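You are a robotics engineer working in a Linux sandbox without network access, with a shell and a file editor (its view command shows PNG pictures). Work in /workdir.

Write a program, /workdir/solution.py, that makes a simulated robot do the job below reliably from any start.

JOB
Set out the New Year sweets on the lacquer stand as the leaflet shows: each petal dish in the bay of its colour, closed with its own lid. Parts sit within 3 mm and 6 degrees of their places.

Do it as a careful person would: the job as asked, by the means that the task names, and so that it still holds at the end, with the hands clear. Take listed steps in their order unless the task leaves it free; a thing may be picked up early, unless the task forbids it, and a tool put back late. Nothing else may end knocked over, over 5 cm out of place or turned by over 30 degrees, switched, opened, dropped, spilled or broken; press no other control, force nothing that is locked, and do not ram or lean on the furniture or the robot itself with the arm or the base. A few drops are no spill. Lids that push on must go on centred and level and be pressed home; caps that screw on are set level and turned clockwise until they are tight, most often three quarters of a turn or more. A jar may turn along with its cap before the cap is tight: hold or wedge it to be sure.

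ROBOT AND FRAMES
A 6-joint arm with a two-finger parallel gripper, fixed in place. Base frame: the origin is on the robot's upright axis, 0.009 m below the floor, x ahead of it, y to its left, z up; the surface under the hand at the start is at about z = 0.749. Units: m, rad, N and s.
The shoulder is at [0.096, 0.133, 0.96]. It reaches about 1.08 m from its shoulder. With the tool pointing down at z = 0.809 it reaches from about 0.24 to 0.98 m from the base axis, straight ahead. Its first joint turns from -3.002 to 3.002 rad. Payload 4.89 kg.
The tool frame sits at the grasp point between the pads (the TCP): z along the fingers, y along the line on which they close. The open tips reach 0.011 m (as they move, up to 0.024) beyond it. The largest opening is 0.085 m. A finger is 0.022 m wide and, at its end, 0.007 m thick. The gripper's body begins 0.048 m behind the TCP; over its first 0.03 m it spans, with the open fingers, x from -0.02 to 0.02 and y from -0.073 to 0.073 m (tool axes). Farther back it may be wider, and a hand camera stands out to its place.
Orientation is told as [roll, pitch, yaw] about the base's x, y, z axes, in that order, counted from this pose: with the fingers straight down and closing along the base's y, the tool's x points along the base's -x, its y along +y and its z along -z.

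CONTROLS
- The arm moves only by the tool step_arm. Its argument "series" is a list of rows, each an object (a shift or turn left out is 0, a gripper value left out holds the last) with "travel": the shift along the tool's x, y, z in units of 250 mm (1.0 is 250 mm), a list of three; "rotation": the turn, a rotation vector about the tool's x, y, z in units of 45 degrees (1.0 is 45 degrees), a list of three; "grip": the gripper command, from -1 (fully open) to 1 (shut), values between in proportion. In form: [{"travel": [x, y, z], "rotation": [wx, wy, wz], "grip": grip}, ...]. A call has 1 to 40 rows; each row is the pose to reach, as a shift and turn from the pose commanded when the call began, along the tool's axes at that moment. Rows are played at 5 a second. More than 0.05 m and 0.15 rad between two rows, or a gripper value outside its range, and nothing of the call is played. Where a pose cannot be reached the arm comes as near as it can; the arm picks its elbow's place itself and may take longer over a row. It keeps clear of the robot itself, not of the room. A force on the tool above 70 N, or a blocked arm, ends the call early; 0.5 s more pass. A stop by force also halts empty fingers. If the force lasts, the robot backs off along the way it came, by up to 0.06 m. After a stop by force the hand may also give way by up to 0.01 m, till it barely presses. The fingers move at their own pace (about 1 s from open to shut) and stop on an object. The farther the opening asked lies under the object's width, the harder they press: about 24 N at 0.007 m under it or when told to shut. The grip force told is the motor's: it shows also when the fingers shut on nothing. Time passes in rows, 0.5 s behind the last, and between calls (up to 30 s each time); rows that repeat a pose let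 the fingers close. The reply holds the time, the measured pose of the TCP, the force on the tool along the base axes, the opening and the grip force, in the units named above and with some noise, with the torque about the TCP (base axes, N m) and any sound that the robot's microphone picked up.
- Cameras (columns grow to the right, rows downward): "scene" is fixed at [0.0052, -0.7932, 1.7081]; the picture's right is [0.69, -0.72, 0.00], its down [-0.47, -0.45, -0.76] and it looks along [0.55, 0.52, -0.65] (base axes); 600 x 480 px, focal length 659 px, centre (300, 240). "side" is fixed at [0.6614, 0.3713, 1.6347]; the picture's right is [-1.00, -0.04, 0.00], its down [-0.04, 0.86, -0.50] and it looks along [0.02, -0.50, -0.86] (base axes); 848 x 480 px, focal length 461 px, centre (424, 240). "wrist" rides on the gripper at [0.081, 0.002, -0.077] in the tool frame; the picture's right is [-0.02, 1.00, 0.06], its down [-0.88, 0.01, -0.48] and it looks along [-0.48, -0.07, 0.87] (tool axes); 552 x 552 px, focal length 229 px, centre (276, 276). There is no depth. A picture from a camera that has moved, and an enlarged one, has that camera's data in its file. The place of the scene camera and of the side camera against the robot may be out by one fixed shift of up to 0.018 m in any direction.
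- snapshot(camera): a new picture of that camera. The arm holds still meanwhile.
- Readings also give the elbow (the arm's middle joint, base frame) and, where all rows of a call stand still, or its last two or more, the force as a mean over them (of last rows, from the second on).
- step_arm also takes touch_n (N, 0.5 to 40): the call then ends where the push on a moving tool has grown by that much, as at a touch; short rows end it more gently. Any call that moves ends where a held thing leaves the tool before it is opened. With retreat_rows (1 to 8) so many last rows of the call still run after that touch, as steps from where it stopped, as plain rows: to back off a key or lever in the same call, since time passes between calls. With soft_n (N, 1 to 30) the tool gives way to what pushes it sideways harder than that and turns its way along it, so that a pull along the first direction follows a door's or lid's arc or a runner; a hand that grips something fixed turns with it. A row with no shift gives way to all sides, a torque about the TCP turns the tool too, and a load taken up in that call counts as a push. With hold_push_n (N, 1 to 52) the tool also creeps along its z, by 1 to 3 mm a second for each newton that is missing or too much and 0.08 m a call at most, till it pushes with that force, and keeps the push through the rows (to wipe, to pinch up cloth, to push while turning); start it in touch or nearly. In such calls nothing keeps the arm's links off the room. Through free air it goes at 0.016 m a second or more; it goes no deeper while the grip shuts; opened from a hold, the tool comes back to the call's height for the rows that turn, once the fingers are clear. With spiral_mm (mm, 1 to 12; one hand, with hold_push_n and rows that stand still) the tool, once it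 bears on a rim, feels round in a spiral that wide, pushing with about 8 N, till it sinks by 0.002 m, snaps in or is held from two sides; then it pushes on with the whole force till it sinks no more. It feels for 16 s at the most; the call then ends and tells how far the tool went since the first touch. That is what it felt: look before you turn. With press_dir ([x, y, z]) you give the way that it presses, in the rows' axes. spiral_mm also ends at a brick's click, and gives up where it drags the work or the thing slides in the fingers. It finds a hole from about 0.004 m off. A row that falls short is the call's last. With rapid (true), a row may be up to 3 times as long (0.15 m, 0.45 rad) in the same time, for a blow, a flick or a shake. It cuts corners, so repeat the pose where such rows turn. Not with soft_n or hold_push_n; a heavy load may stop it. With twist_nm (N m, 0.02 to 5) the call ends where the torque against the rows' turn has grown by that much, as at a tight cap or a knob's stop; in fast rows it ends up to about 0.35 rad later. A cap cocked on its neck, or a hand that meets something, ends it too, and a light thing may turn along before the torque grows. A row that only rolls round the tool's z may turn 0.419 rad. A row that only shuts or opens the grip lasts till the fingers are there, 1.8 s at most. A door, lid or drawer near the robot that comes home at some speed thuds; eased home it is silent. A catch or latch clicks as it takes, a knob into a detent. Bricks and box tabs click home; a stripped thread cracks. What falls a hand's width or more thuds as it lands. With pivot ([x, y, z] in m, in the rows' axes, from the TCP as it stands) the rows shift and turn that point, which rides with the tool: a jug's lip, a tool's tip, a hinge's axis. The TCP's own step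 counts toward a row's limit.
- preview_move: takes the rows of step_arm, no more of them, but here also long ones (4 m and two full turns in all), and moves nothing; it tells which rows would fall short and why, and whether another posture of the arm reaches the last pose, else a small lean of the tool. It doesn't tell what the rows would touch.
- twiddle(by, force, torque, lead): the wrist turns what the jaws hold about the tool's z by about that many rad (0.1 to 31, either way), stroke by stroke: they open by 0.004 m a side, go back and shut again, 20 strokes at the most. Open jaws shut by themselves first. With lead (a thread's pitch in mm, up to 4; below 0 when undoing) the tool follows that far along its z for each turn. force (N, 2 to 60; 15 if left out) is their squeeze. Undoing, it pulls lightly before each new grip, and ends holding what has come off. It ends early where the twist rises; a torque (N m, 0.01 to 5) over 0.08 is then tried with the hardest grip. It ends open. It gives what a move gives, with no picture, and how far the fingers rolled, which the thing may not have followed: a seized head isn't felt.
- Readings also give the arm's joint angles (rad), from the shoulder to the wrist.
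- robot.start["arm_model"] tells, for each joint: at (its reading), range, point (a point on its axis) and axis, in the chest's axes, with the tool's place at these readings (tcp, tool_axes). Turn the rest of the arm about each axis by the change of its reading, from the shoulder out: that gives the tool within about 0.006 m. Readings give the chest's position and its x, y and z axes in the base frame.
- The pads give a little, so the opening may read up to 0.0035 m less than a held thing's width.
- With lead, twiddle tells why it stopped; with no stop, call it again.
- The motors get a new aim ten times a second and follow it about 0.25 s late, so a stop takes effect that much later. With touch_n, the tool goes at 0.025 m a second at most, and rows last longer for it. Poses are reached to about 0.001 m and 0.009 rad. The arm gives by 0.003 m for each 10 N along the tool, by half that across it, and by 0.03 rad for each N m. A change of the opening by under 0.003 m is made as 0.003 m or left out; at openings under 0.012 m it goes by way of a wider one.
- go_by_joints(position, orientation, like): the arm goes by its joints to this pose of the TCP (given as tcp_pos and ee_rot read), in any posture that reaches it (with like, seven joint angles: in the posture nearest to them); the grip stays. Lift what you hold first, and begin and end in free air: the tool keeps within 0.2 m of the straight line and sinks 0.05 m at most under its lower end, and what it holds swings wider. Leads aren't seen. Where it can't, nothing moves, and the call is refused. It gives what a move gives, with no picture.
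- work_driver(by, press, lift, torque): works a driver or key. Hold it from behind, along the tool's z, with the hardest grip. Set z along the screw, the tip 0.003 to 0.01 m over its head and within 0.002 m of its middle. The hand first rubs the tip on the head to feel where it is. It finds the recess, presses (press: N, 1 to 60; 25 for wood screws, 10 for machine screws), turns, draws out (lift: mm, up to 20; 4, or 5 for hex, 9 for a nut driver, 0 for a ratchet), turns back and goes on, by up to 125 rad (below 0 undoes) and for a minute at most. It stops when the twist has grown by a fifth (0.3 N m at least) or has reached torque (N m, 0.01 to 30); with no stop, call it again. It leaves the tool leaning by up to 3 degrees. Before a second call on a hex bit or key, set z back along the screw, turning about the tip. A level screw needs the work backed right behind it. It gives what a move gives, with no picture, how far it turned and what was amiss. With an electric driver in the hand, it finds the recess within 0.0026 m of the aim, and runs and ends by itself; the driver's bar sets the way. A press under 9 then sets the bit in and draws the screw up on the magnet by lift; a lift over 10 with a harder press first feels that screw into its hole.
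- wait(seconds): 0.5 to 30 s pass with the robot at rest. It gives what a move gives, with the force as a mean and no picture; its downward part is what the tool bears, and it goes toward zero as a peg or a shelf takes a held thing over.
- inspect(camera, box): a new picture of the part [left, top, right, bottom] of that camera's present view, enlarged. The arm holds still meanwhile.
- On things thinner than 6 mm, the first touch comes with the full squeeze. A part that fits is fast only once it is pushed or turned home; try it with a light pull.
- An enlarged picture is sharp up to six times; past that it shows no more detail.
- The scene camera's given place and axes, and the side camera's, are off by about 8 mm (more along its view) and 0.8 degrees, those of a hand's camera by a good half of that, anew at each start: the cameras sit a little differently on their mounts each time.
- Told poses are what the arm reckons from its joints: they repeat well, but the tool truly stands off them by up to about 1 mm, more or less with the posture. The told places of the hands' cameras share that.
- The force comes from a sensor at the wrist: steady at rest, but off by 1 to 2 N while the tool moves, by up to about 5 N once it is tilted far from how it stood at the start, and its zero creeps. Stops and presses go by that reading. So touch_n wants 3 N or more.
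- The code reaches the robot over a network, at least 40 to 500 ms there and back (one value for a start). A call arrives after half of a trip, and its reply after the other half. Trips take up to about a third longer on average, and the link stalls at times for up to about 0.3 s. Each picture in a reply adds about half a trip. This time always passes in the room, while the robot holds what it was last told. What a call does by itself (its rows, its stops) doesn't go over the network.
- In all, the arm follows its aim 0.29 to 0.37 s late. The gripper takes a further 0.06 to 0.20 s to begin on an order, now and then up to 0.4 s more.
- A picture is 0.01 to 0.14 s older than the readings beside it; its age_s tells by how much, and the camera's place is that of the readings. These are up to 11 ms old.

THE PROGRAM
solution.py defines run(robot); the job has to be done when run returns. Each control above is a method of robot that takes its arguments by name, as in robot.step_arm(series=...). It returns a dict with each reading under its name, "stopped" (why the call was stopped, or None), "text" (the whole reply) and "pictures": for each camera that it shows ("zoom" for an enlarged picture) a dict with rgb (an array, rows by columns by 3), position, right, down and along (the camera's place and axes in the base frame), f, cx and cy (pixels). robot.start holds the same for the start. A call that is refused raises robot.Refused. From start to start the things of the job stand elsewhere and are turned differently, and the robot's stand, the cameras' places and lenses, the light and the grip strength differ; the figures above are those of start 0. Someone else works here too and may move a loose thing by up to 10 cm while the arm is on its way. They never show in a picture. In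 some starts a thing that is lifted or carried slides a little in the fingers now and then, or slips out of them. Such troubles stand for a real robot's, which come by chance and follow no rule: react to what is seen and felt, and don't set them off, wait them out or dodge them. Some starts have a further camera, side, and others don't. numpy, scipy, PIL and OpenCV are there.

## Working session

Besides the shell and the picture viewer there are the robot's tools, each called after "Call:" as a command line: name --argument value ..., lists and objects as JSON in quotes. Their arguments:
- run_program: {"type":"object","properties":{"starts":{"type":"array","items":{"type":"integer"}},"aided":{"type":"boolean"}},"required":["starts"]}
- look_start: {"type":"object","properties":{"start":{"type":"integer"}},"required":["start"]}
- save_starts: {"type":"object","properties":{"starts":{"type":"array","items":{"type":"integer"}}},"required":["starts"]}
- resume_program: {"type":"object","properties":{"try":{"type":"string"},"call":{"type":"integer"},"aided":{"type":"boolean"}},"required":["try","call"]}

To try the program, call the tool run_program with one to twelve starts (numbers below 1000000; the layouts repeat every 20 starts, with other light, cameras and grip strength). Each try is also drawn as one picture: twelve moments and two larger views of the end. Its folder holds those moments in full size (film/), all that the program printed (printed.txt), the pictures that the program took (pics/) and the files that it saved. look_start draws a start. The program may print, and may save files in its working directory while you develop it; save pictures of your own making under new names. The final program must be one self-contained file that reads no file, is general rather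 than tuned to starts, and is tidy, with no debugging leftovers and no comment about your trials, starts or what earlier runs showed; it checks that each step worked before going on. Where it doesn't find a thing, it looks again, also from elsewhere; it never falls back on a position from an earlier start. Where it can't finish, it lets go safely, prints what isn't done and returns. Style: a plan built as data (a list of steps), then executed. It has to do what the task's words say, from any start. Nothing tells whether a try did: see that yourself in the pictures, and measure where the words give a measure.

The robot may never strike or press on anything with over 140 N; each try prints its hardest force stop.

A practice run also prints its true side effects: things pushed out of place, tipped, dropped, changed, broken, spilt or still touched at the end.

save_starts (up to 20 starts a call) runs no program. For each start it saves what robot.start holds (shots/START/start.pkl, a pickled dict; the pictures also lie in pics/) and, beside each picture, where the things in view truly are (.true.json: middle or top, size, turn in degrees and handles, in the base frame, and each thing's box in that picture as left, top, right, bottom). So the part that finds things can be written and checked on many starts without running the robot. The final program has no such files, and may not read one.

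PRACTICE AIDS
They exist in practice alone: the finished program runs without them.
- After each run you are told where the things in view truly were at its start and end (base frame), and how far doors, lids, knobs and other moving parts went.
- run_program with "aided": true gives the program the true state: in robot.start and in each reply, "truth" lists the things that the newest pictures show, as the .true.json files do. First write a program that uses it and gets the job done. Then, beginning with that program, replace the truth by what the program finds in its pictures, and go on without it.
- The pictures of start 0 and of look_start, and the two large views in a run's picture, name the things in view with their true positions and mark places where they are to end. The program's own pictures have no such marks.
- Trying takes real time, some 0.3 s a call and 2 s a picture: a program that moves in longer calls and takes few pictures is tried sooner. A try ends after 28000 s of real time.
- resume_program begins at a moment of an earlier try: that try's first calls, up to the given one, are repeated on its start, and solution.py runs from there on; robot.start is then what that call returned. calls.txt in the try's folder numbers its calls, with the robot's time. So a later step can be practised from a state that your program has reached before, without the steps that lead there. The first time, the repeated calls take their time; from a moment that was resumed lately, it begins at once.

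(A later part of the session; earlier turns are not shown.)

```bash
cd /workdir && wc -l src/*.py dev/* && cat dev/build.sh && cat dev/hook.py
```

```text
     234 src/1_shapes.py
     322 src/2_vision.py
     122 src/3_robot.py
     559 src/4_job.py
      37 dev/base.py
       1 dev/build.sh
       3 dev/cal0.npy
       5 dev/cals.pkl
      39 dev/collect.py
      11 dev/fitted.pkl
      48 dev/geo1.py
      24 dev/geo2.py
      26 dev/geo3.py
      70 dev/hook.py
      35 dev/lib.py
      12 dev/mont.py
   47697 dev/pet.pkl
       8 dev/sub.py
       9 dev/t_cal.py
      14 dev/t_cal2.py
      34 dev/t_close.py
      32 dev/t_geo.py
       9 dev/t_pet.py
      21 dev/t_sur.py
      22 dev/t_tum.py
   49394 total
cd /workdir; cat src/*.py > solution.py; [ "$1" = dev ] && cat dev/hook.py >> solution.py; python3 -c "import solution"


# ---- practice logging
import time as _time
def _r(x,k=1,n=1): return np.round(np.asarray(x,float)*k,n).tolist()
_S={'truth':{},'t':0,'n':0}
class _Spy:
    def __init__(s,r): s._r=r; s.start=r.start; s.Refused=r.Refused; s._see(r.start)
    def _see(s,rep):
        _S['t']=rep.get('t',_S['t'])
        for t in rep.get('truth') or []: _S['truth'][t['name']]=t
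    def __getattr__(s,n):
        def f(**k):
            _S['n']+=1
            rep=getattr(s._r,n)(**k); s._see(rep)
            if rep.get('stopped'): _log('   stopped:',rep['stopped'][:60],rep.get('wrist_force'),rep.get('finger_gap'))
            for l in rep['text'].split('\n'):
                if 'sound' in l or 'heard' in l: _log('   ',l)
            return rep
        return f
_print=print
def _log(*a):
    with open('log.txt','a') as f: _print(f"[{_S['n']} {_S['t']:.0f}s]",*a,file=f)
def print(*a): _print(*a); _log(*a)
def _wrap(cls,name,after=None,before=None):
    f=getattr(cls,name)
    def g(self,*a,**k):
        if before: before(self,*a)
        r=f(self,*a,**k)
        if after: after(self,r,*a)
        return r
    setattr(cls,name,g)
_bf=best_fit
def best_fit(*a,**k):
    import sys
    r=_bf(*a,**k); who=sys._getframe(1).f_code.co_name
    if who!='calibrate': _log('   fit',who,round(r.support,2),_r(r.pose[:3,3],1e3),'yaw',_r(yaw_of(r.pose)/DEG),'tilt',_r(tilt_of(r.pose)/DEG))
    return r
def _tr(p):
    t=_S['truth'].get(f'{p.colour} petal {p.kind}'); return t and (t['centre'],t['yaw'],t['tilt'])
_wrap(Job,'measure_stand',lambda s,r,*a:_log('stand',r,r and _r(s.stand[:3,3],1e3),'unit',_r(s.unit,1e3,4),_r(s.eye.correction[:3,3],1e3)))
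_wrap(Job,'set_out',before=lambda s,*a:_log('==',*a))
_wrap(Job,'take',before=lambda s,p,g:_log('  take twist',_r(yaw_of(g.pose@HAND_DOWN)/DEG,1,0),'lean',_r(tilt_of(g.pose@HAND_DOWN)/DEG,1,0),'tool lean',_r(tilt_of(s.arm.pose@HAND_DOWN)/DEG,1,0),'w',_r(g.width,1e3),'crowd',_r(s.crowding(p,p.pose@g.pose,g.width))))
_wrap(Job,'find_tumbled',lambda s,r,p,*a:_log('  tumbled',p.lost,_tr(p)))
_wrap(Job,'retrieve',before=lambda s,p:print('retrieve',p,'tilt',_r(tilt_of(p.pose)/DEG,1,0)))
_wrap(Job,'put_down',lambda s,r:_log('  put down',_r(s.arm.pose[:3,3],1e3),'lean',_r(tilt_of(s.arm.pose@HAND_DOWN)/DEG,1,0)))
_wrap(Job,'name',before=lambda s,k,S:[_log('  sighting',k,_r(P[:3,3],1e3,0),_r(m)) for P,m in S])
_wrap(Job,'review',before=lambda s,*a:_log('== review',*a))
_st=search_tumbled
def search_tumbled(*a):
    r=_st(*a); _log('  tumbled score',_r(r[0],1,2)); return r
_wrap(Job,'measure_hold',lambda s,r:_log('  hold',_r(s.hold[:3,3],1e3),_r(Rotation.from_matrix((HAND_DOWN@s.hold)[:3,:3]).as_euler('ZYX'),1/DEG),'gap',s.arm.gap,_tr(s.held)))
def _ph(s,r,p,f):
    e=inv(s.goal(p))@s.arm.pose@s.hold; _log('  press',r,'err',_r(e[:3,3],1e3,2),_r(Rotation.from_matrix(e[:3,:3]).as_rotvec(),1/DEG,2))
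_wrap(Job,'press_home',_ph,lambda s,p,f:_ph(s,'before',p,f))
_wrap(Job,'check_seat',lambda s,r,p,a:(_log if r else print)('  SEAT',r,p,a,r and _r((inv(s.bays[p.colour])@p.seat)[:2,3],1e3,2),_tr(p)))
_run=run
def run(robot):
    t=_time.process_time(); spy=_Spy(robot); _run(spy); _log('cpu',round(_time.process_time()-t))
    if _S['truth']:
        spy.snapshot(camera='scene'); spy.snapshot(camera='wrist')
        T=_S['truth']; st=[t for n,t in T.items() if 'stand' in n][0]; u=st['size'][0]/275.3
        out=[]
        for k in ('dish','lid'):
            for i,c in enumerate(('pink','yellow','green','blue','white')):
                t=T[f'{c} petal {k}']; a=st['yaw']+90+72*i
                e=np.array(t['centre'])-[*st['centre'][:2],st['foot_top_z'][0]]-u*np.array([80.45*np.cos(a*DEG),80.45*np.sin(a*DEG),35.4 if k=='dish' else 63.8])
                out.append((_r(norm(e),1e3),abs((t['yaw']-a+180)%360-180),t['tilt']))
                if out[-1][0]>2.5 or out[-1][1]>3 or t['tilt']>2: print('BAD',c,k,out[-1])
        print('END worst',np.max(out,axis=0))
```

```bash
cd /workdir && cat src/1_shapes.py src/3_robot.py
```

```text
"""Sets out the New Year sweets: each petal dish in the bay of its colour, then each lid on its dish.

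Things are found and measured by fitting their edges to the hand camera's pictures; colour only
names them. The stand is the target on which that camera is calibrated, and it gives the height of
the table and the size of the set. Poses are 4 x 4 matrices. A part's own frame lies under the
middle of its outline, with x from the pointed to the round end.
"""
from dataclasses import dataclass
from itertools import combinations, product
from typing import NamedTuple

import cv2
import numpy as np
from numpy.linalg import inv, norm
from scipy import fft
from scipy.optimize import least_squares, linear_sum_assignment
from scipy.spatial import ConvexHull
from scipy.spatial.transform import Rotation

MM = 0.001
DEG = np.pi / 180
UP = np.array([0.0, 0.0, 1.0])
FULL_TURN = np.arange(0, 360, 4) * DEG
HAND_DOWN = np.diag([-1.0, 1.0, -1.0, 1.0])
WIDE_OPEN = 0.085
PAD_DEPTH = 0.008           # from the fingertips back to the spot with which the pads hold

# The set's proportions, in units of 1/83 of a dish's length. The unit itself is measured.
HALF_PETAL = [(41.5, 0.0), (38.4, 12.9), (29.7, 22.7), (17.0, 27.2), (3.9, 25.4), (-36.0, 9.2), (-41.5, 3.8)]
PETAL_WIDTH, WIDEST_X = 54.4, 14.0
FLAT_TWISTS = np.array([-21, 21, -159, 159]) * DEG      # two sides of the petal run along each of these
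CHAMFER, DISH_TOP, RIM_WIDTH = 1.65, 37.8, 2.2
PLUG_INSET, PLUG_TOP, LID_EDGE_TOP, LID_TOP, LID_BEVEL = 2.9, 6.55, 9.8, 14.1, 5.3
KNOB_X, KNOB_RADIUS, KNOB_TOP = 7.3, 7.8, 32.0
FLOWER_X, FLOWER_TOP, FLOWER_SPREAD, FLOWER_LEAF, FLOWER_DOT = -16.35, 14.45, 3.75, 2.75, 1.4
DECK_TOP, RING_TOP, BAY_TOP = 16.5, 20.75, 27.1
STAND_RADIUS, RING_WIDTH = 137.8, 3.4
BAY_RADIUS, BAY_INSIDE, BAY_OUTSIDE = 80.45, 2.25, 4.65
DOT_CIRCLE, DOT_RADIUS, DOT_TOP = 109.3, 2.65, 17.05
BAY_ANGLES = np.arange(5) * 72 * DEG


# ---------------------------------------------------------------- geometry

def frame(position=(0, 0, 0), yaw=0.0, turn=(0, 0, 0)):
    """The pose at a position, turned by yaw about z and then by a rotation vector."""
    pose = np.eye(4)
    pose[:3, :3] = (Rotation.from_rotvec(turn) * Rotation.from_rotvec(yaw * UP)).as_matrix()
    pose[:3, 3] = position
    return pose


def transform(pose, points):
    return np.asarray(points) @ pose[:3, :3].T + pose[:3, 3]


def raised(pose, height):
    return frame(height * UP) @ pose


def drawn_back(tool, distance):
    return tool @ frame(-distance * UP)


def yaw_of(pose):
    return np.arctan2(pose[1, 0], pose[0, 0])


def tilt_of(pose):
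    return np.arccos(np.clip(pose[2, 2], -1, 1))


def apart(first, second):
    """The distance and the angle between two poses."""
    step = inv(first) @ second
    return norm(step[:3, 3]), Rotation.from_matrix(step[:3, :3]).magnitude()


def box(xs, ys, zs):
    return np.array(list(product(xs, ys, zs)))


def filled(corners):
    """The corners of a block, with points on all the lines between them."""
    return np.vstack([np.linspace(first, second, 5) for first, second in combinations(corners, 2)])


def outside(corners, points):
    """How far, at least, the points lie outside the convex hull of the corners."""
    planes = ConvexHull(corners).equations
    return (points @ planes[:, :-1].T + planes[:, -1]).max(axis=1)


def at_height(outline, *heights):
    return np.vstack([np.c_[outline, np.full(len(outline), z)] for z in heights])


def circle(radius, centre=(0, 0), count=12):
    angles = np.arange(count) * 2 * np.pi / count
    return np.c_[np.cos(angles), np.sin(angles)] * radius + centre


def petal(grow=0.0):
    """The corners of the petal outline, anticlockwise, with its sides moved outward by grow."""
    half = np.array(HALF_PETAL)
    corners = np.vstack([half, half[:0:-1] * [1, -1]])
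    sides = np.roll(corners, -1, axis=0) - corners
    after = sides[:, ::-1] * [1, -1] / norm(sides, axis=1, keepdims=True)
    before = np.roll(after, 1, axis=0)
    return corners + grow * (before + after) / (1 + (before * after).sum(axis=1, keepdims=True))


def flower():
    """The outline of the flower that is printed on a lid."""
    leaves = np.repeat(90 * DEG + BAY_ANGLES, 6)
    around = leaves + np.tile(np.linspace(-80, 80, 6), 5) * DEG
    return (FLOWER_SPREAD * np.c_[np.cos(leaves), np.sin(leaves)]
            + FLOWER_LEAF * np.c_[np.cos(around), np.sin(around)] + [FLOWER_X, 0])


class Edges(NamedTuple):
    """Points on a thing's edges. One shows where either of its two `facing` points toward the camera."""
    points: np.ndarray
    tangents: np.ndarray
    facing: np.ndarray

    def scaled(self, unit):
        return self._replace(points=self.points * unit)

    def only(self, rows):
        return Edges(*(column[rows] for column in self))


def loop(outline, height, spacing, facing=(90, 90)):
    """The edges along a closed, level outline; they face outward and up by so many degrees."""
    points, tangents = [], []
    for start, end in zip(outline, np.roll(outline, -1, axis=0)):
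        count = max(1, round(norm(end - start) / spacing))
        points += [start + (end - start) * (k + 0.5) / count for k in range(count)]
        tangents += [(end - start) / norm(end - start)] * count
    tangents = at_height(np.array(tangents), 0)
    normals = [np.cos(angle * DEG) * np.cross(tangents, UP) + np.sin(angle * DEG) * UP for angle in facing]
    return Edges(at_height(np.array(points), height), tangents, np.stack(normals, axis=1))


def joined(loops):
    return Edges(*map(np.concatenate, zip(*loops)))


def bay_rims(grow):
    outline = at_height(petal(grow) + [BAY_RADIUS, 0], 0)
    return [loop(transform(frame(yaw=angle), outline)[:, :2], BAY_TOP, 4) for angle in BAY_ANGLES]


def stand_edges():
    dots = [loop(circle(DOT_RADIUS, centre), DOT_TOP, 4) for centre in -circle(DOT_CIRCLE, count=5)]
    rings = [loop(circle(STAND_RADIUS - inset, count=64), RING_TOP, 20) for inset in (0, RING_WIDTH)]
    return joined(bay_rims(BAY_OUTSIDE) + bay_rims(BAY_INSIDE) + dots + rings)


EDGES = {
    "stand": stand_edges(),
    "dish": joined([loop(petal(), DISH_TOP, 2, (90, 0)), loop(petal(-RIM_WIDTH), DISH_TOP, 3),
                    loop(petal(), CHAMFER, 3, (-7, -45))]),
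    "lid": joined([loop(petal(-PLUG_INSET), CHAMFER, 3, (-70, -70)), loop(petal(), PLUG_TOP, 2, (-20, -20)),
                   loop(petal(), LID_EDGE_TOP, 2, (50, 0)), loop(petal(-LID_BEVEL), LID_TOP, 4),
                   loop(flower(), FLOWER_TOP, 2), loop(circle(FLOWER_DOT, (FLOWER_X, 0), 8), FLOWER_TOP, 2)]),
}

# The level outlines by which things are searched for.
OUTLINES = {
    "stand": joined(bay_rims(BAY_OUTSIDE - 1) + [loop(circle(STAND_RADIUS - 3, count=128), BAY_TOP, 20)]),
    "dish": joined([loop(petal(0.5), DISH_TOP, 2), loop(petal(-3), DISH_TOP, 2)]),
    "lid": loop(petal(), LID_EDGE_TOP - 1, 2),
}

# The corners of the convex blocks that enclose a thing.
BLOCKS = {
    "stand": [np.vstack([at_height(circle(STAND_RADIUS + 3, count=16), 0, RING_TOP),
                         at_height(circle(STAND_RADIUS - 8, count=16), BAY_TOP)])],
    "dish": [at_height(petal(), 0, DISH_TOP)],
    "lid": [at_height(petal(), 0, LID_TOP), at_height(circle(KNOB_RADIUS + 1, (KNOB_X, 0)), LID_TOP, KNOB_TOP)],
}


def fingertip(gap):
    """How far the fingers reach beyond the TCP: they swing on links as they open."""
    return np.sqrt(0.057 ** 2 - (gap / 2 - 0.005) ** 2) - 0.0325


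def hand_blocks(gap):
    """The fingers, their links and the gripper's body as convex blocks in the tool frame."""
    tip, half = fingertip(gap), gap / 2
    finger = np.vstack([box((-0.012, 0.012), (half - 0.001, half + 0.009), [tip]),
                        box((-0.012, 0.012), (half - 0.001, half + 0.017), [tip - 0.02, tip - 0.04])])
    links = np.vstack([box((-0.02, 0.02), (half + 0.001, half + 0.034), [tip - 0.039]),
                       box((-0.02, 0.02), (0.006, 0.075), [-0.06])])
    body = np.vstack([box((-0.02, 0.02), (-0.03, 0.03), [-0.047]), box((-0.04, 0.04), (-0.075, 0.075), [-0.066])])
    return [finger, finger * [1, -1, 1], links, links * [1, -1, 1], body]


class Grasp(NamedTuple):
    pose: np.ndarray        # of the tool, in the part's frame
    width: float


def pinch(pads, lean, width):
    """The grasp that closes along the y of `pads`, and leans away from its z."""
    return Grasp(pads @ frame(turn=(0, lean, 0)) @ frame((fingertip(width) - PAD_DEPTH) * UP) @ HAND_DOWN, width)


def carrying_grasps(kind, unit, leans):
    """The grasps across a dish's round end, or on a lid's knob."""
    if kind == "dish":
        middle, lowest, width, twists = WIDEST_X, BAY_TOP - DECK_TOP + 6, PETAL_WIDTH, FLAT_TWISTS
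    else:
        middle, lowest, width, twists = KNOB_X, LID_TOP + 3, 2 * KNOB_RADIUS, np.arange(0, 360, 30) * DEG
    for twist, lean in product(twists, leans):
        height = lowest * unit + PAD_DEPTH * np.cos(lean) + 0.01 * abs(np.sin(lean))
        yield pinch(frame((middle * unit, 0, height), twist), lean, width * unit)


def all_grasps(kind, unit):
    """The grasps from all round a part: also those on its two faces, and across its underside."""
    yield from carrying_grasps(kind, unit, np.arange(-70, 71, 10) * DEG)
    top = (DISH_TOP if kind == "dish" else LID_TOP) * unit
    side = loop(petal(), 0, 15).scaled(unit)
    for (point, tangent), way, lean in product(zip(side.points, side.tangents), (0, np.pi), (-0.6, 0, 0.6)):
        outward = frame(point + top / 2 * UP, np.arctan2(tangent[1], tangent[0])) @ frame(turn=(np.pi / 2, 0, 0))
        yield pinch(outward @ frame(-7 * unit * UP, way), lean, top)
    for twist, lean in product(FLAT_TWISTS, np.arange(80, 281, 20) * DEG):
        yield pinch(frame((WIDEST_X * unit, 0, top / 2), twist), lean, PETAL_WIDTH * unit)


# ---------------------------------------------------------------- the robot

class Trouble(Exception):
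    """A step did not work as it should."""


class Posture(NamedTuple):
    swing: float            # the angle of the first joint
    roll: float             # the angle of the last joint
    wrist: np.ndarray       # the two bends of the wrist, and the end of the forearm


class Arm:
    """Moves the tool to poses in the base frame, and tells which poses it can reach."""

    def __init__(self, robot):
        self.robot = robot
        model = robot.start["arm_model"]
        points, axes = np.array(model["point"]), np.array(model["axis"])
        self.base = robot.start["chest position"] + points[0]
        self.length = sum(norm(np.cross(points[b] - points[a], axes[1])) for a, b in ((1, 3), (3, 4)))
        self.side_link = (points[6] - points[0]) @ axes[1]
        self.wrist_link = abs((points[6] - points[5]) @ axes[5])
        self.hand_link = (model["tcp"] - points[5]) @ axes[6]
        self.roll_limit = model["range"][6][1]
        self.read(robot.start)

    def read(self, reply):
        self.pose = frame(reply["tcp_pos"], turn=Rotation.from_euler("xyz", reply["ee_rot"]).as_rotvec()) @ HAND_DOWN
        self.gap = reply["finger_gap"]

    def polar(self, point):
        """A point's bearing and distance from the first joint."""
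        x, y = point[:2] - self.base[:2]
        return np.arctan2(y, x), np.hypot(x, y)

    def posture(self, pose):
        along = pose[:3, 2]
        wrist = pose[:3, 3] - self.hand_link * along
        bearing, distance = self.polar(wrist)
        swing = bearing - np.arcsin(min(self.side_link / distance, 1))
        side = np.array([-np.sin(swing), np.cos(swing), 0])
        out = np.cross(along, side) / norm(np.cross(along, side))
        return Posture(swing, np.arctan2(np.cross(pose[:3, 0], out) @ along, -pose[:3, 0] @ out),
                       np.cumsum([wrist, -self.wrist_link * out, -self.side_link * side], axis=0))

    def reaches(self, pose):
        _, roll, wrist = self.posture(pose)
        return 0.2 < norm(wrist[-1] - self.base) < self.length - 0.008 and abs(roll) < self.roll_limit - 0.2

    def play(self, steps, gap=None, **stops):
        """Plays poses that are given from the tool as it stands. Returns why it stopped early, if it did."""
        grip = {} if gap is None else {"grip": float(np.clip(1 - 2 * gap / WIDE_OPEN, -1, 1))}
        rows = [{"travel": (step[:3, 3] / 0.25).tolist(),
                 "rotation": (Rotation.from_matrix(step[:3, :3]).as_rotvec() / (45 * DEG)).tolist(), **grip}
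                for step in steps]
        reply = self.robot.step_arm(series=rows, **stops)
        self.read(reply)
        if "left the tool" in (reply["stopped"] or ""):
            raise Trouble("it slipped out of the fingers")
        return reply["stopped"]

    def move(self, target, gap=None):
        """An eased straight move through free air; the hand turns the way round that its joint allows."""
        step = inv(self.pose) @ target
        lean = Rotation.align_vectors(step[:3, 2], UP)[0]
        twist = (lean.inv() * Rotation.from_matrix(step[:3, :3])).as_rotvec()[2]
        swing, roll = np.subtract(self.posture(target)[:2], self.posture(self.pose)[:2])
        twist += 2 * np.pi * round((roll - swing - twist) / (2 * np.pi))
        rows = max(norm(step[:3, 3]) / 0.04, np.hypot(twist, lean.magnitude()) / 0.14)
        share = 1.0 if rows < 21 else 0.5
        speeds = np.r_[1 / 3, 2 / 3, np.ones(max(int(rows * share) - 1, 0)), 2 / 3, 1 / 3, 0]
        stopped = self.play([frame(t * step[:3, 3], t * twist, t * lean.as_rotvec())
                             for t in share * speeds.cumsum() / speeds.sum()], gap)
        if stopped:
            raise Trouble(f"a move ended early ({stopped})")
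        if share < 1:
            self.move(target)

    def feel(self, target, force, stride):
        """A slow straight move, `stride` a row, that ends at a touch. Returns whether it ended early."""
        step = inv(self.pose) @ target
        turn = Rotation.from_matrix(step[:3, :3]).as_rotvec()
        count = int(np.clip(norm(step[:3, 3]) / stride, 2, 40))
        shares = np.arange(1, count + 1) / count
        return bool(self.play([frame(t * step[:3, 3], turn=t * turn) for t in shares], touch_n=force))

    def grip(self, gap):
        self.play([np.eye(4)] * 3, gap)

    def rest(self, seconds=0.5):
        self.read(self.robot.wait(seconds=seconds))


class HandCamera:
    def __init__(self, robot, arm):
        self.robot, self.arm = robot, arm
        self.lens = View(robot.start["pictures"]["wrist"])
        self.mount = inv(arm.pose) @ self.lens.told
        self.correction = np.eye(4)
        self.block = transform(self.mount, box((-0.024, 0.024), (-0.024, 0.024), (-0.035, 0.005)))

    def pose(self):
        return self.arm.pose @ self.mount @ self.correction

    def tool_in(self, view):
        return view.told @ inv(self.mount)

    def look(self, points=None):
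        """A new picture, enlarged to the given points."""
        if points is None:
            picture = self.robot.snapshot(camera="wrist")["pictures"]["wrist"]
        else:
            pixels, size = self.lens.project(points, self.pose()), np.array(self.lens.covered.shape[::-1])
            low = np.clip(pixels.min(axis=0), 0, size - 60)
            high = np.clip(pixels.max(axis=0), low + 60, size)
            picture = self.robot.inspect(camera="wrist", box=[int(v) for v in (*low, *high)])["pictures"]["zoom"]
        view = View(picture, self.correction)
        view.cover(self.tool_in(view), hand_blocks(self.arm.gap))
        return view
```

```bash
cd /workdir && cat src/2_vision.py
```

```text
# ---------------------------------------------------------------- pictures

def sample(image, pixels, mode=cv2.INTER_LINEAR, outside=0):
    """The image's values at a list or a grid of pixels."""
    grid = np.asarray(pixels, np.float32)
    values = cv2.remap(image, grid if grid.ndim == 3 else grid[None], None, mode, borderValue=outside)
    return values if grid.ndim == 3 else values[0]


def edge_tensor(rgb, blur):
    """The xx, xy and yy products of the colour gradient."""
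    smooth = cv2.GaussianBlur(rgb, (0, 0), blur)
    gx, gy = cv2.Sobel(smooth, -1, 1, 0, scale=1 / 8), cv2.Sobel(smooth, -1, 0, 1, scale=1 / 8)
    return np.dstack([(gx * gx).sum(axis=2), (gx * gy).sum(axis=2), (gy * gy).sum(axis=2)])


class View:
    """A picture with its camera, and a mask of what is known to be in the way."""

    def __init__(self, picture, correction=np.eye(4)):
        self.told = frame(picture["position"])
        self.told[:3, :3] = Rotation.from_matrix(np.c_[picture["right"], picture["down"], picture["along"]]).as_matrix()
        self.camera = self.told @ correction
        self.focal = picture["f"]
        self.middle = np.array([picture["cx"], picture["cy"]]) - 0.5
        self.rgb = np.asarray(picture["rgb"], np.float32)
        self.tensor = edge_tensor(self.rgb, 0.9)
        self.covered = np.zeros(self.rgb.shape[:2], np.uint8)

    def project(self, points, camera=None):
        local = transform(inv(self.camera if camera is None else camera), points)
        return self.middle + self.focal * local[..., :2] / np.maximum(local[..., 2:], 0.005)

    def cover(self, pose, blocks):
        for block in blocks:
            hull = cv2.convexHull(self.project(transform(pose, block)).round().astype(np.int32))
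            cv2.fillConvexPoly(self.covered, hull, 1)
            cv2.polylines(self.covered, [hull], True, 1, 5)

    def shows(self, pixels):
        return sample(self.covered, pixels, cv2.INTER_NEAREST, outside=1) == 0

    def colours(self, points):
        pixels = self.project(points)
        return sample(self.rgb, pixels)[self.shows(pixels)]


class Matches(NamedTuple):
    """Edge points of a thing, each with the picture's edge that it was paired with."""
    view: View
    points: np.ndarray
    pixels: np.ndarray
    across: np.ndarray      # normals in the picture, in metres per pixel
    looked_for: int

    def misses(self, pose, camera=None):
        return ((self.view.project(transform(pose, self.points), camera) - self.pixels) * self.across).sum(axis=1)


def match_edges(view, edges, pose, reach):
    """Pairs each edge point that shows with a clear edge of the picture within about `reach` metres."""
    points = transform(pose, edges.points)
    rays = view.camera[:3, 3] - points
    pixels = view.project(points)
    shown = (edges.facing @ pose[:3, :3].T @ rays[:, :, None] > 0).any(axis=(1, 2)) & view.shows(pixels)
    along = view.project(transform(pose, edges.points + MM * edges.tangents)) - pixels
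    normals = along[:, ::-1] * [1, -1] / (norm(along, axis=1, keepdims=True) + 1e-9)
    pixel_size = np.maximum(-rays @ view.camera[:3, 2], 0.005) / view.focal
    spread = np.maximum(reach / pixel_size, 1.0)
    steps = np.linspace(-2.5, 2.5, 41)
    rake = pixels[:, None] + (normals * spread[:, None])[:, None] * steps[:, None]
    xx, xy, yy = np.moveaxis(sample(view.tensor, rake, cv2.INTER_CUBIC), 2, 0)
    nx, ny = normals.T[:, :, None]
    crossing = xx * nx ** 2 + 2 * xy * nx * ny + yy * ny ** 2
    strength = np.sqrt(np.maximum(crossing, 0))
    left, mid, right = strength[:, :-2], strength[:, 1:-1], strength[:, 2:]
    peaks = (mid > left) & (mid >= right) & (mid > 1.5) & (crossing > 0.85 * (xx + yy))[:, 1:-1]
    merit = peaks * mid / (mid + 8) * np.exp(-steps[1:-1] ** 2 / 2)
    rows = np.flatnonzero(shown & peaks.any(axis=1))
    best = merit[rows].argmax(axis=1)
    left, mid, right = left[rows, best], mid[rows, best], right[rows, best]
    shift = (steps[best + 1] + (steps[1] - steps[0]) * (right - left) / (4 * mid - 2 * left - 2 * right + 1e-6))
    return Matches(view, edges.points[rows], pixels[rows] + normals[rows] * (shift * spread[rows])[:, None],
                   normals[rows] * pixel_size[rows, None], int(shown.sum()))


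class Fit(NamedTuple):
    pose: np.ndarray
    support: float          # the share of the edges looked for that lie where the pose puts them
    slack: np.ndarray       # its columns are changes of the pose that move the edges by about a millimetre


# How far a fit may shift along, and turn about, the thing's own axes.
LEVEL = np.array([0.05, 0.05, 1e-7, 1e-6, 1e-6, 0.3])
UPRIGHT = np.array([0.05, 0.05, 0.05, 1e-6, 1e-6, 0.3])
FREE = np.array([0.05, 0.05, 0.05, 0.3, 0.3, 0.3])


def changed(pose, change):
    return pose @ frame(change[:3], turn=change[3:])


def fit_edges(views, edges, guess, freedom):
    """Moves a thing from the guess until its edges lie on the nearest ones of the pictures."""
    def misses(change):
        pose = changed(guess, change)
        return np.concatenate([m.misses(pose) for m in matches])

    change = np.zeros(6)
    for reach in np.array([2, 1.5, 1.5, 1, 0.7, 0.5, 0.35]) * MM:
        matches = [match_edges(view, edges, changed(guess, change), reach) for view in views]
        pixel_sizes = np.concatenate([norm(m.across, axis=1) for m in matches])
        if len(pixel_sizes) < 20:
            return Fit(guess, 0.0, np.zeros((6, 6)))
        noise = 0.5 * np.maximum(reach, pixel_sizes)
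        now = misses(change)
        slopes = np.array([(misses(change + 1e-6 * axis) - now) / 1e-6 for axis in np.eye(6)]) * freedom[:, None]
        for _ in range(3):
            weighted = slopes / (noise ** 2 + now ** 2)
            change -= freedom * np.linalg.solve(weighted @ slopes.T + np.eye(6), weighted @ now + change / freedom)
            now = misses(change)
    on_edge = np.abs(now) < np.maximum(0.3 * MM, 0.7 * pixel_sizes)
    stiffness = slopes @ slopes.T / (len(now) * MM ** 2) + np.eye(6)
    return Fit(changed(guess, change), on_edge.sum() / max(sum(m.looked_for for m in matches), 60),
               freedom[:, None] * np.linalg.cholesky(inv(stiffness)))


def best_fit(views, edges, guesses, freedom, hops=12):
    """The best fit from several guesses. Small hops free it where it has caught on a neighbouring edge."""
    best = max((fit_edges(views, edges, guess, freedom) for guess in guesses), key=lambda fit: fit.support)
    for hop in np.random.default_rng(0).normal(0, 0.8, (hops, 6)):
        if best.support > 0.92:
            break
        fit = fit_edges(views, edges, changed(best.pose, best.slack @ hop), freedom)
        if fit.support > best.support:
            best = fit
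    return best


def edge_map(views, plane, half, step):
    """The pictures' edges laid onto a plane: a complex number a cell, with twice the gradient's angle."""
    count = fft.next_fast_len(int(2 * half / step))
    ticks = (np.arange(count) - count // 2) * step
    cells = transform(plane, np.dstack([*np.meshgrid(ticks, ticks), np.zeros((count, count))]))
    total, weights = np.zeros((count, count), np.complex64), np.zeros((count, count), np.float32)
    for view in views:
        rays = view.camera[:3, 3] - cells
        steepness = rays @ plane[:3, 2] / norm(rays, axis=2)
        pixels = view.project(cells)
        blur = 0.4 * step * view.focal / norm(view.camera[:3, 3] - plane[:3, 3])
        xx, xy, yy = np.moveaxis(edge_tensor(sample(cv2.GaussianBlur(view.rgb, (0, 0), blur), pixels), 0.6), 2, 0)
        weight = cv2.erode(view.shows(pixels).astype(np.uint8), np.ones((5, 5))) * np.clip(4 * steepness - 1, 0, 1)
        total += weight * (xx - yy + 2j * xy) / (xx + yy + cv2.GaussianBlur(xx + yy, (0, 0), 2) + 20)
        weights += weight
    return total / np.maximum(weights, 1), ticks


def search(views, outline, base, half, step, yaws, count=1):
    """The best poses for an outline that stands on the xy plane of `base`, as (score, pose) pairs."""
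    field, ticks = edge_map(views, base @ frame(outline.points[0, 2] * UP), half, step)
    spectrum = fft.fft2(field)
    spots = (outline.points[:, 0] + 1j * outline.points[:, 1]) / step
    normals = outline.tangents[:, 1] - 1j * outline.tangents[:, 0]
    scores, turns = np.zeros(field.shape, np.float32), np.zeros(field.shape)
    for yaw in yaws:
        turned = np.round(spots * np.exp(1j * yaw))
        stamp = np.zeros_like(field)
        np.add.at(stamp, (turned.imag.astype(int), turned.real.astype(int)), (normals * np.exp(1j * yaw)) ** 2)
        score = fft.ifft2(spectrum * fft.fft2(stamp).conj()).real / len(spots)
        turns[score > scores] = yaw
        scores = np.maximum(scores, score)
    found = []
    for _ in range(count):
        row, column = np.unravel_index(scores.argmax(), scores.shape)
        found.append((float(scores[row, column]), base @ frame((ticks[column], ticks[row], 0), turns[row, column])))
        cv2.circle(scores, (int(column), int(row)), round(0.03 / step), 0, -1)
    return found


def slanted_petals(view, unit, near, half):
    """Poses, at any slant, in which a petal outline would account for edges of one picture."""
    outline = loop(petal(), 0, 2.5).scaled(unit)
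    lens = np.array([[view.focal, 0, view.middle[0]], [0, view.focal, view.middle[1]], [0, 0, 1]])
    poses = []
    for narrowing, ways in ((0, 1), (0.1, 3), (0.2, 5), (0.3, 7), (0.4, 9), (0.5, 11)):
        for way, height in product(at_height(circle(1, count=ways), 0), (0.015, 0.04, 0.065, 0.09)):
            squash = np.eye(3) - narrowing * np.outer(way, way)
            tangents = outline.tangents @ squash
            shape = Edges(outline.points @ squash, tangents / norm(tangents, axis=1, keepdims=True), None)
            for _, flat in search([view], shape, frame(near + height * UP), half, 2.5 * MM, FULL_TURN[::2], 4):
                pixels = view.project(transform(flat, shape.points))
                _, turns, shifts, _ = cv2.solvePnPGeneric(outline.points, pixels, lens, None, flags=cv2.SOLVEPNP_IPPE)
                poses += [view.camera @ frame(shift[:, 0], turn=turn[:, 0])
                          for turn, shift in zip(turns, shifts) if np.isfinite(turn).all()]
    return np.array(poses)


def unexplained_edges(view, near, known):
    """The picture's edge tensor, evened out in strength and damped round the known edge points."""
    blur = 1.2 * MM * view.focal / norm(view.camera[:3, 3] - near)
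    tensor = edge_tensor(view.rgb, blur)
    power = tensor[..., 0] + tensor[..., 2]
    weight = np.float32(view.covered == 0)
    for column, row in view.project(known).round().astype(int).tolist():
        cv2.circle(weight, (column, row), round(1.8 * blur), 0.3, -1)
    return tensor * (weight / (power + cv2.GaussianBlur(power, (0, 0), 3 * blur) + 5 / blur ** 2))[..., None]


def agreement(view, tensor, edges, underside, poses):
    """For each of many poses, how well a part's edges run along a picture's, and how blank its underside looks."""
    turns, shifts = poses[:, :3, :3], poses[:, None, :3, 3]
    pixels, ahead, blank = (view.project(points @ turns.swapaxes(1, 2) + shifts)
                            for points in (edges.points, edges.points + MM * edges.tangents, underside))
    ny, nx = np.moveaxis((ahead - pixels) * [-1, 1], 2, 0)
    xx, xy, yy = np.moveaxis(sample(tensor, pixels), 2, 0)
    alike = ((xx - yy) * (nx ** 2 - ny ** 2) + 4 * xy * nx * ny) / (nx ** 2 + ny ** 2 + 1e-9)
    rays = (view.camera[:3, 3] - shifts) @ turns - edges.points
    shown = (np.einsum("efk,pek->pef", edges.facing, rays) > 0).any(axis=2)
    from_below = np.clip(-3 * rays[:, 0, 2] / norm(rays[:, 0], axis=1) - 0.6, 0, 1)
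    busy = sample(tensor, blank)[..., ::2].sum(axis=2).mean(axis=1) - 0.2
    return (alike * shown).sum(axis=1) / (shown.sum(axis=1) + 1) - from_below * np.maximum(busy, 0)


def search_tumbled(views, kind, unit, near, half, known):
    """The score and pose of a part that may lie any way up: a shrinking crowd of guesses climbs to it."""
    def rated(poses):
        lowest = (poses[:, 2, :3] @ corners.T).min(axis=1) + poses[:, 2, 3] - near[2]
        likely = (lowest > -0.006) & (lowest < 0.08) & ((poses[:, 2, 2] > -0.5) | (kind == "lid"))
        return likely * np.mean([agreement(*pair, edges, underside, poses) for pair in zip(views, tensors)], axis=0)

    edges = EDGES[kind].scaled(unit).only(slice(None, None, 3))
    underside = at_height(np.vstack([0.3 * petal(), 0.6 * petal()]), 0) * unit
    corners = np.vstack(BLOCKS[kind]) * unit
    tensors = [unexplained_edges(view, near, known) for view in views]
    petals = np.concatenate([slanted_petals(view, unit, near, half) for view in views])
    heights = (CHAMFER, DISH_TOP) if kind == "dish" else (PLUG_TOP, LID_EDGE_TOP)
    crowd = np.concatenate([petals @ frame(turn=(flip, 0, 0)) @ frame(-height * unit * UP)
                            for flip, height in product((0, np.pi), heights)])
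    scores, chance = rated(crowd), np.random.default_rng(0)
    for count, stride in zip(np.geomspace(5000, 100, 60).astype(int), np.geomspace(1, 0.2, 60)):
        best = np.argsort(-scores)[:count]
        crowd, scores, trials = crowd[best], scores[best], crowd[best]
        shifts, turns = chance.normal(0, stride, (2, len(crowd), 3))
        trials[:, :3, 3] += shifts * [2 * MM, 2 * MM, 6 * MM]
        trials[:, :3, :3] = Rotation.from_rotvec(turns * [0.1, 0.1, 0.03]).as_matrix() @ trials[:, :3, :3]
        tried = rated(trials)
        crowd[tried > scores], scores = trials[tried > scores], np.maximum(scores, tried)
    return scores.max(), crowd[scores.argmax()]


def search_stand(view, near, half, step, units):
    """The score, pose and unit of the likeliest stand; its yaw is good to a fifth of a turn only."""
    yaws = np.arange(0, 72 * DEG, step / 0.07)
    found = [(*search([view], OUTLINES["stand"].scaled(unit), frame(near), half, step, yaws)[0], unit)
             for unit in units]
    return max(found, key=lambda entry: entry[0])


def turned_like(stand, other):
    """The stand's pose, turned by whole bays to lie as nearly as it can like the other."""
    return stand @ frame(yaw=round(yaw_of(inv(stand) @ other) / BAY_ANGLES[1]) * BAY_ANGLES[1])


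def calibrate(views, stand, unit):
    """Refines the stand's pose and the unit; also gives the camera's correction and the worst view's support."""
    edges = EDGES["stand"].scaled(unit)
    matches = []
    for view in views:
        _, guess, seeming = search_stand(view, stand[:3, 3], 0.18, 1.2 * MM, unit * np.linspace(0.96, 1.04, 9))
        sight = guess[:3, 3] - view.camera[:3, 3]
        guesses = [frame(sight * (unit / seeming - 1 + error)) @ turned_like(guess, stand) for error in (-0.02, 0, 0.02)]
        fit = best_fit([view], edges, [best_fit([view], edges, guesses, UPRIGHT).pose], FREE)
        matches.append(match_edges(view, edges, fit.pose, 0.5 * MM))

    def unpack(values):
        return frame(values[:3], values[3]), np.diag([values[4]] * 3 + [1]), frame(values[5:8], turn=values[8:])

    def misses(values):
        pose, growth, correction = unpack(values)
        return [m.misses(pose @ growth, m.view.told @ correction) for m in matches]

    first = np.r_[stand[:3, 3], yaw_of(stand), 1, np.zeros(6)]
    best = least_squares(lambda values: np.concatenate(misses(values)) / MM, first,
                         loss="soft_l1", f_scale=0.3, x_scale="jac").x
    support = min((np.abs(miss) < 0.7 * MM).sum() / max(m.looked_for, 60) for miss, m in zip(misses(best), matches))
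    stand, _, correction = unpack(best)
    return stand, unit * best[4], correction, support


# Each colour's share of green, and its share of red less that of blue.
COLOURS = {"white": (0.338, 0.02), "blue": (0.30, -0.28), "green": (0.435, -0.02),
           "yellow": (0.40, 0.37), "pink": (0.27, 0.12)}
COLOUR_SPREAD = (0.015, 0.06)
GLARE = 3.0                 # the misfit of a colour that glare has washed out to white
COLOUR_SPOTS = {"bay": loop(petal(-5), DECK_TOP, 3).points,
                "dish": loop(petal(-RIM_WIDTH / 2), DISH_TOP, 3).points,
                "lid": loop(petal(-LID_BEVEL / 2), (LID_EDGE_TOP + LID_TOP) / 2, 3).points}


def unlikeness(rgb, paleness=0.0):
    """How unlike each of the COLOURS, washed out by that share, a colour is; along a new last axis."""
    red, green, blue = np.moveaxis((rgb + 1) / (rgb + 1).sum(axis=-1, keepdims=True), -1, 0)
    shades = (1 - paleness) * np.array(list(COLOURS.values())) + paleness * np.array(COLOURS["white"])
    return norm((np.stack([green, red - blue], axis=-1)[..., None, :] - shades) / COLOUR_SPREAD, axis=-1)


def colour_misfits(views, points):
    """How unlike each of the COLOURS these points look, allowing for glare; all zero where they don't show."""
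    rgb = np.vstack([view.colours(points) for view in views])
    if len(rgb) < 10:
        return np.zeros(len(COLOURS))
    misfits = np.min([unlikeness(rgb, paleness) + GLARE * paleness for paleness in np.linspace(0, 1, 9)], axis=0)
    return np.median(misfits, axis=0)


def cover_other_colours(view, colour, margin):
    """Covers all that is farther than a margin of pixels from anything of about this colour."""
    alike = unlikeness(cv2.GaussianBlur(view.rgb, (0, 0), 1))[..., list(COLOURS).index(colour)] < 3
    alike = cv2.morphologyEx(np.uint8(alike), cv2.MORPH_OPEN, np.ones((3, 3)))
    view.covered[cv2.distanceTransform(1 - alike, cv2.DIST_L2, 3) > margin] = 1
```

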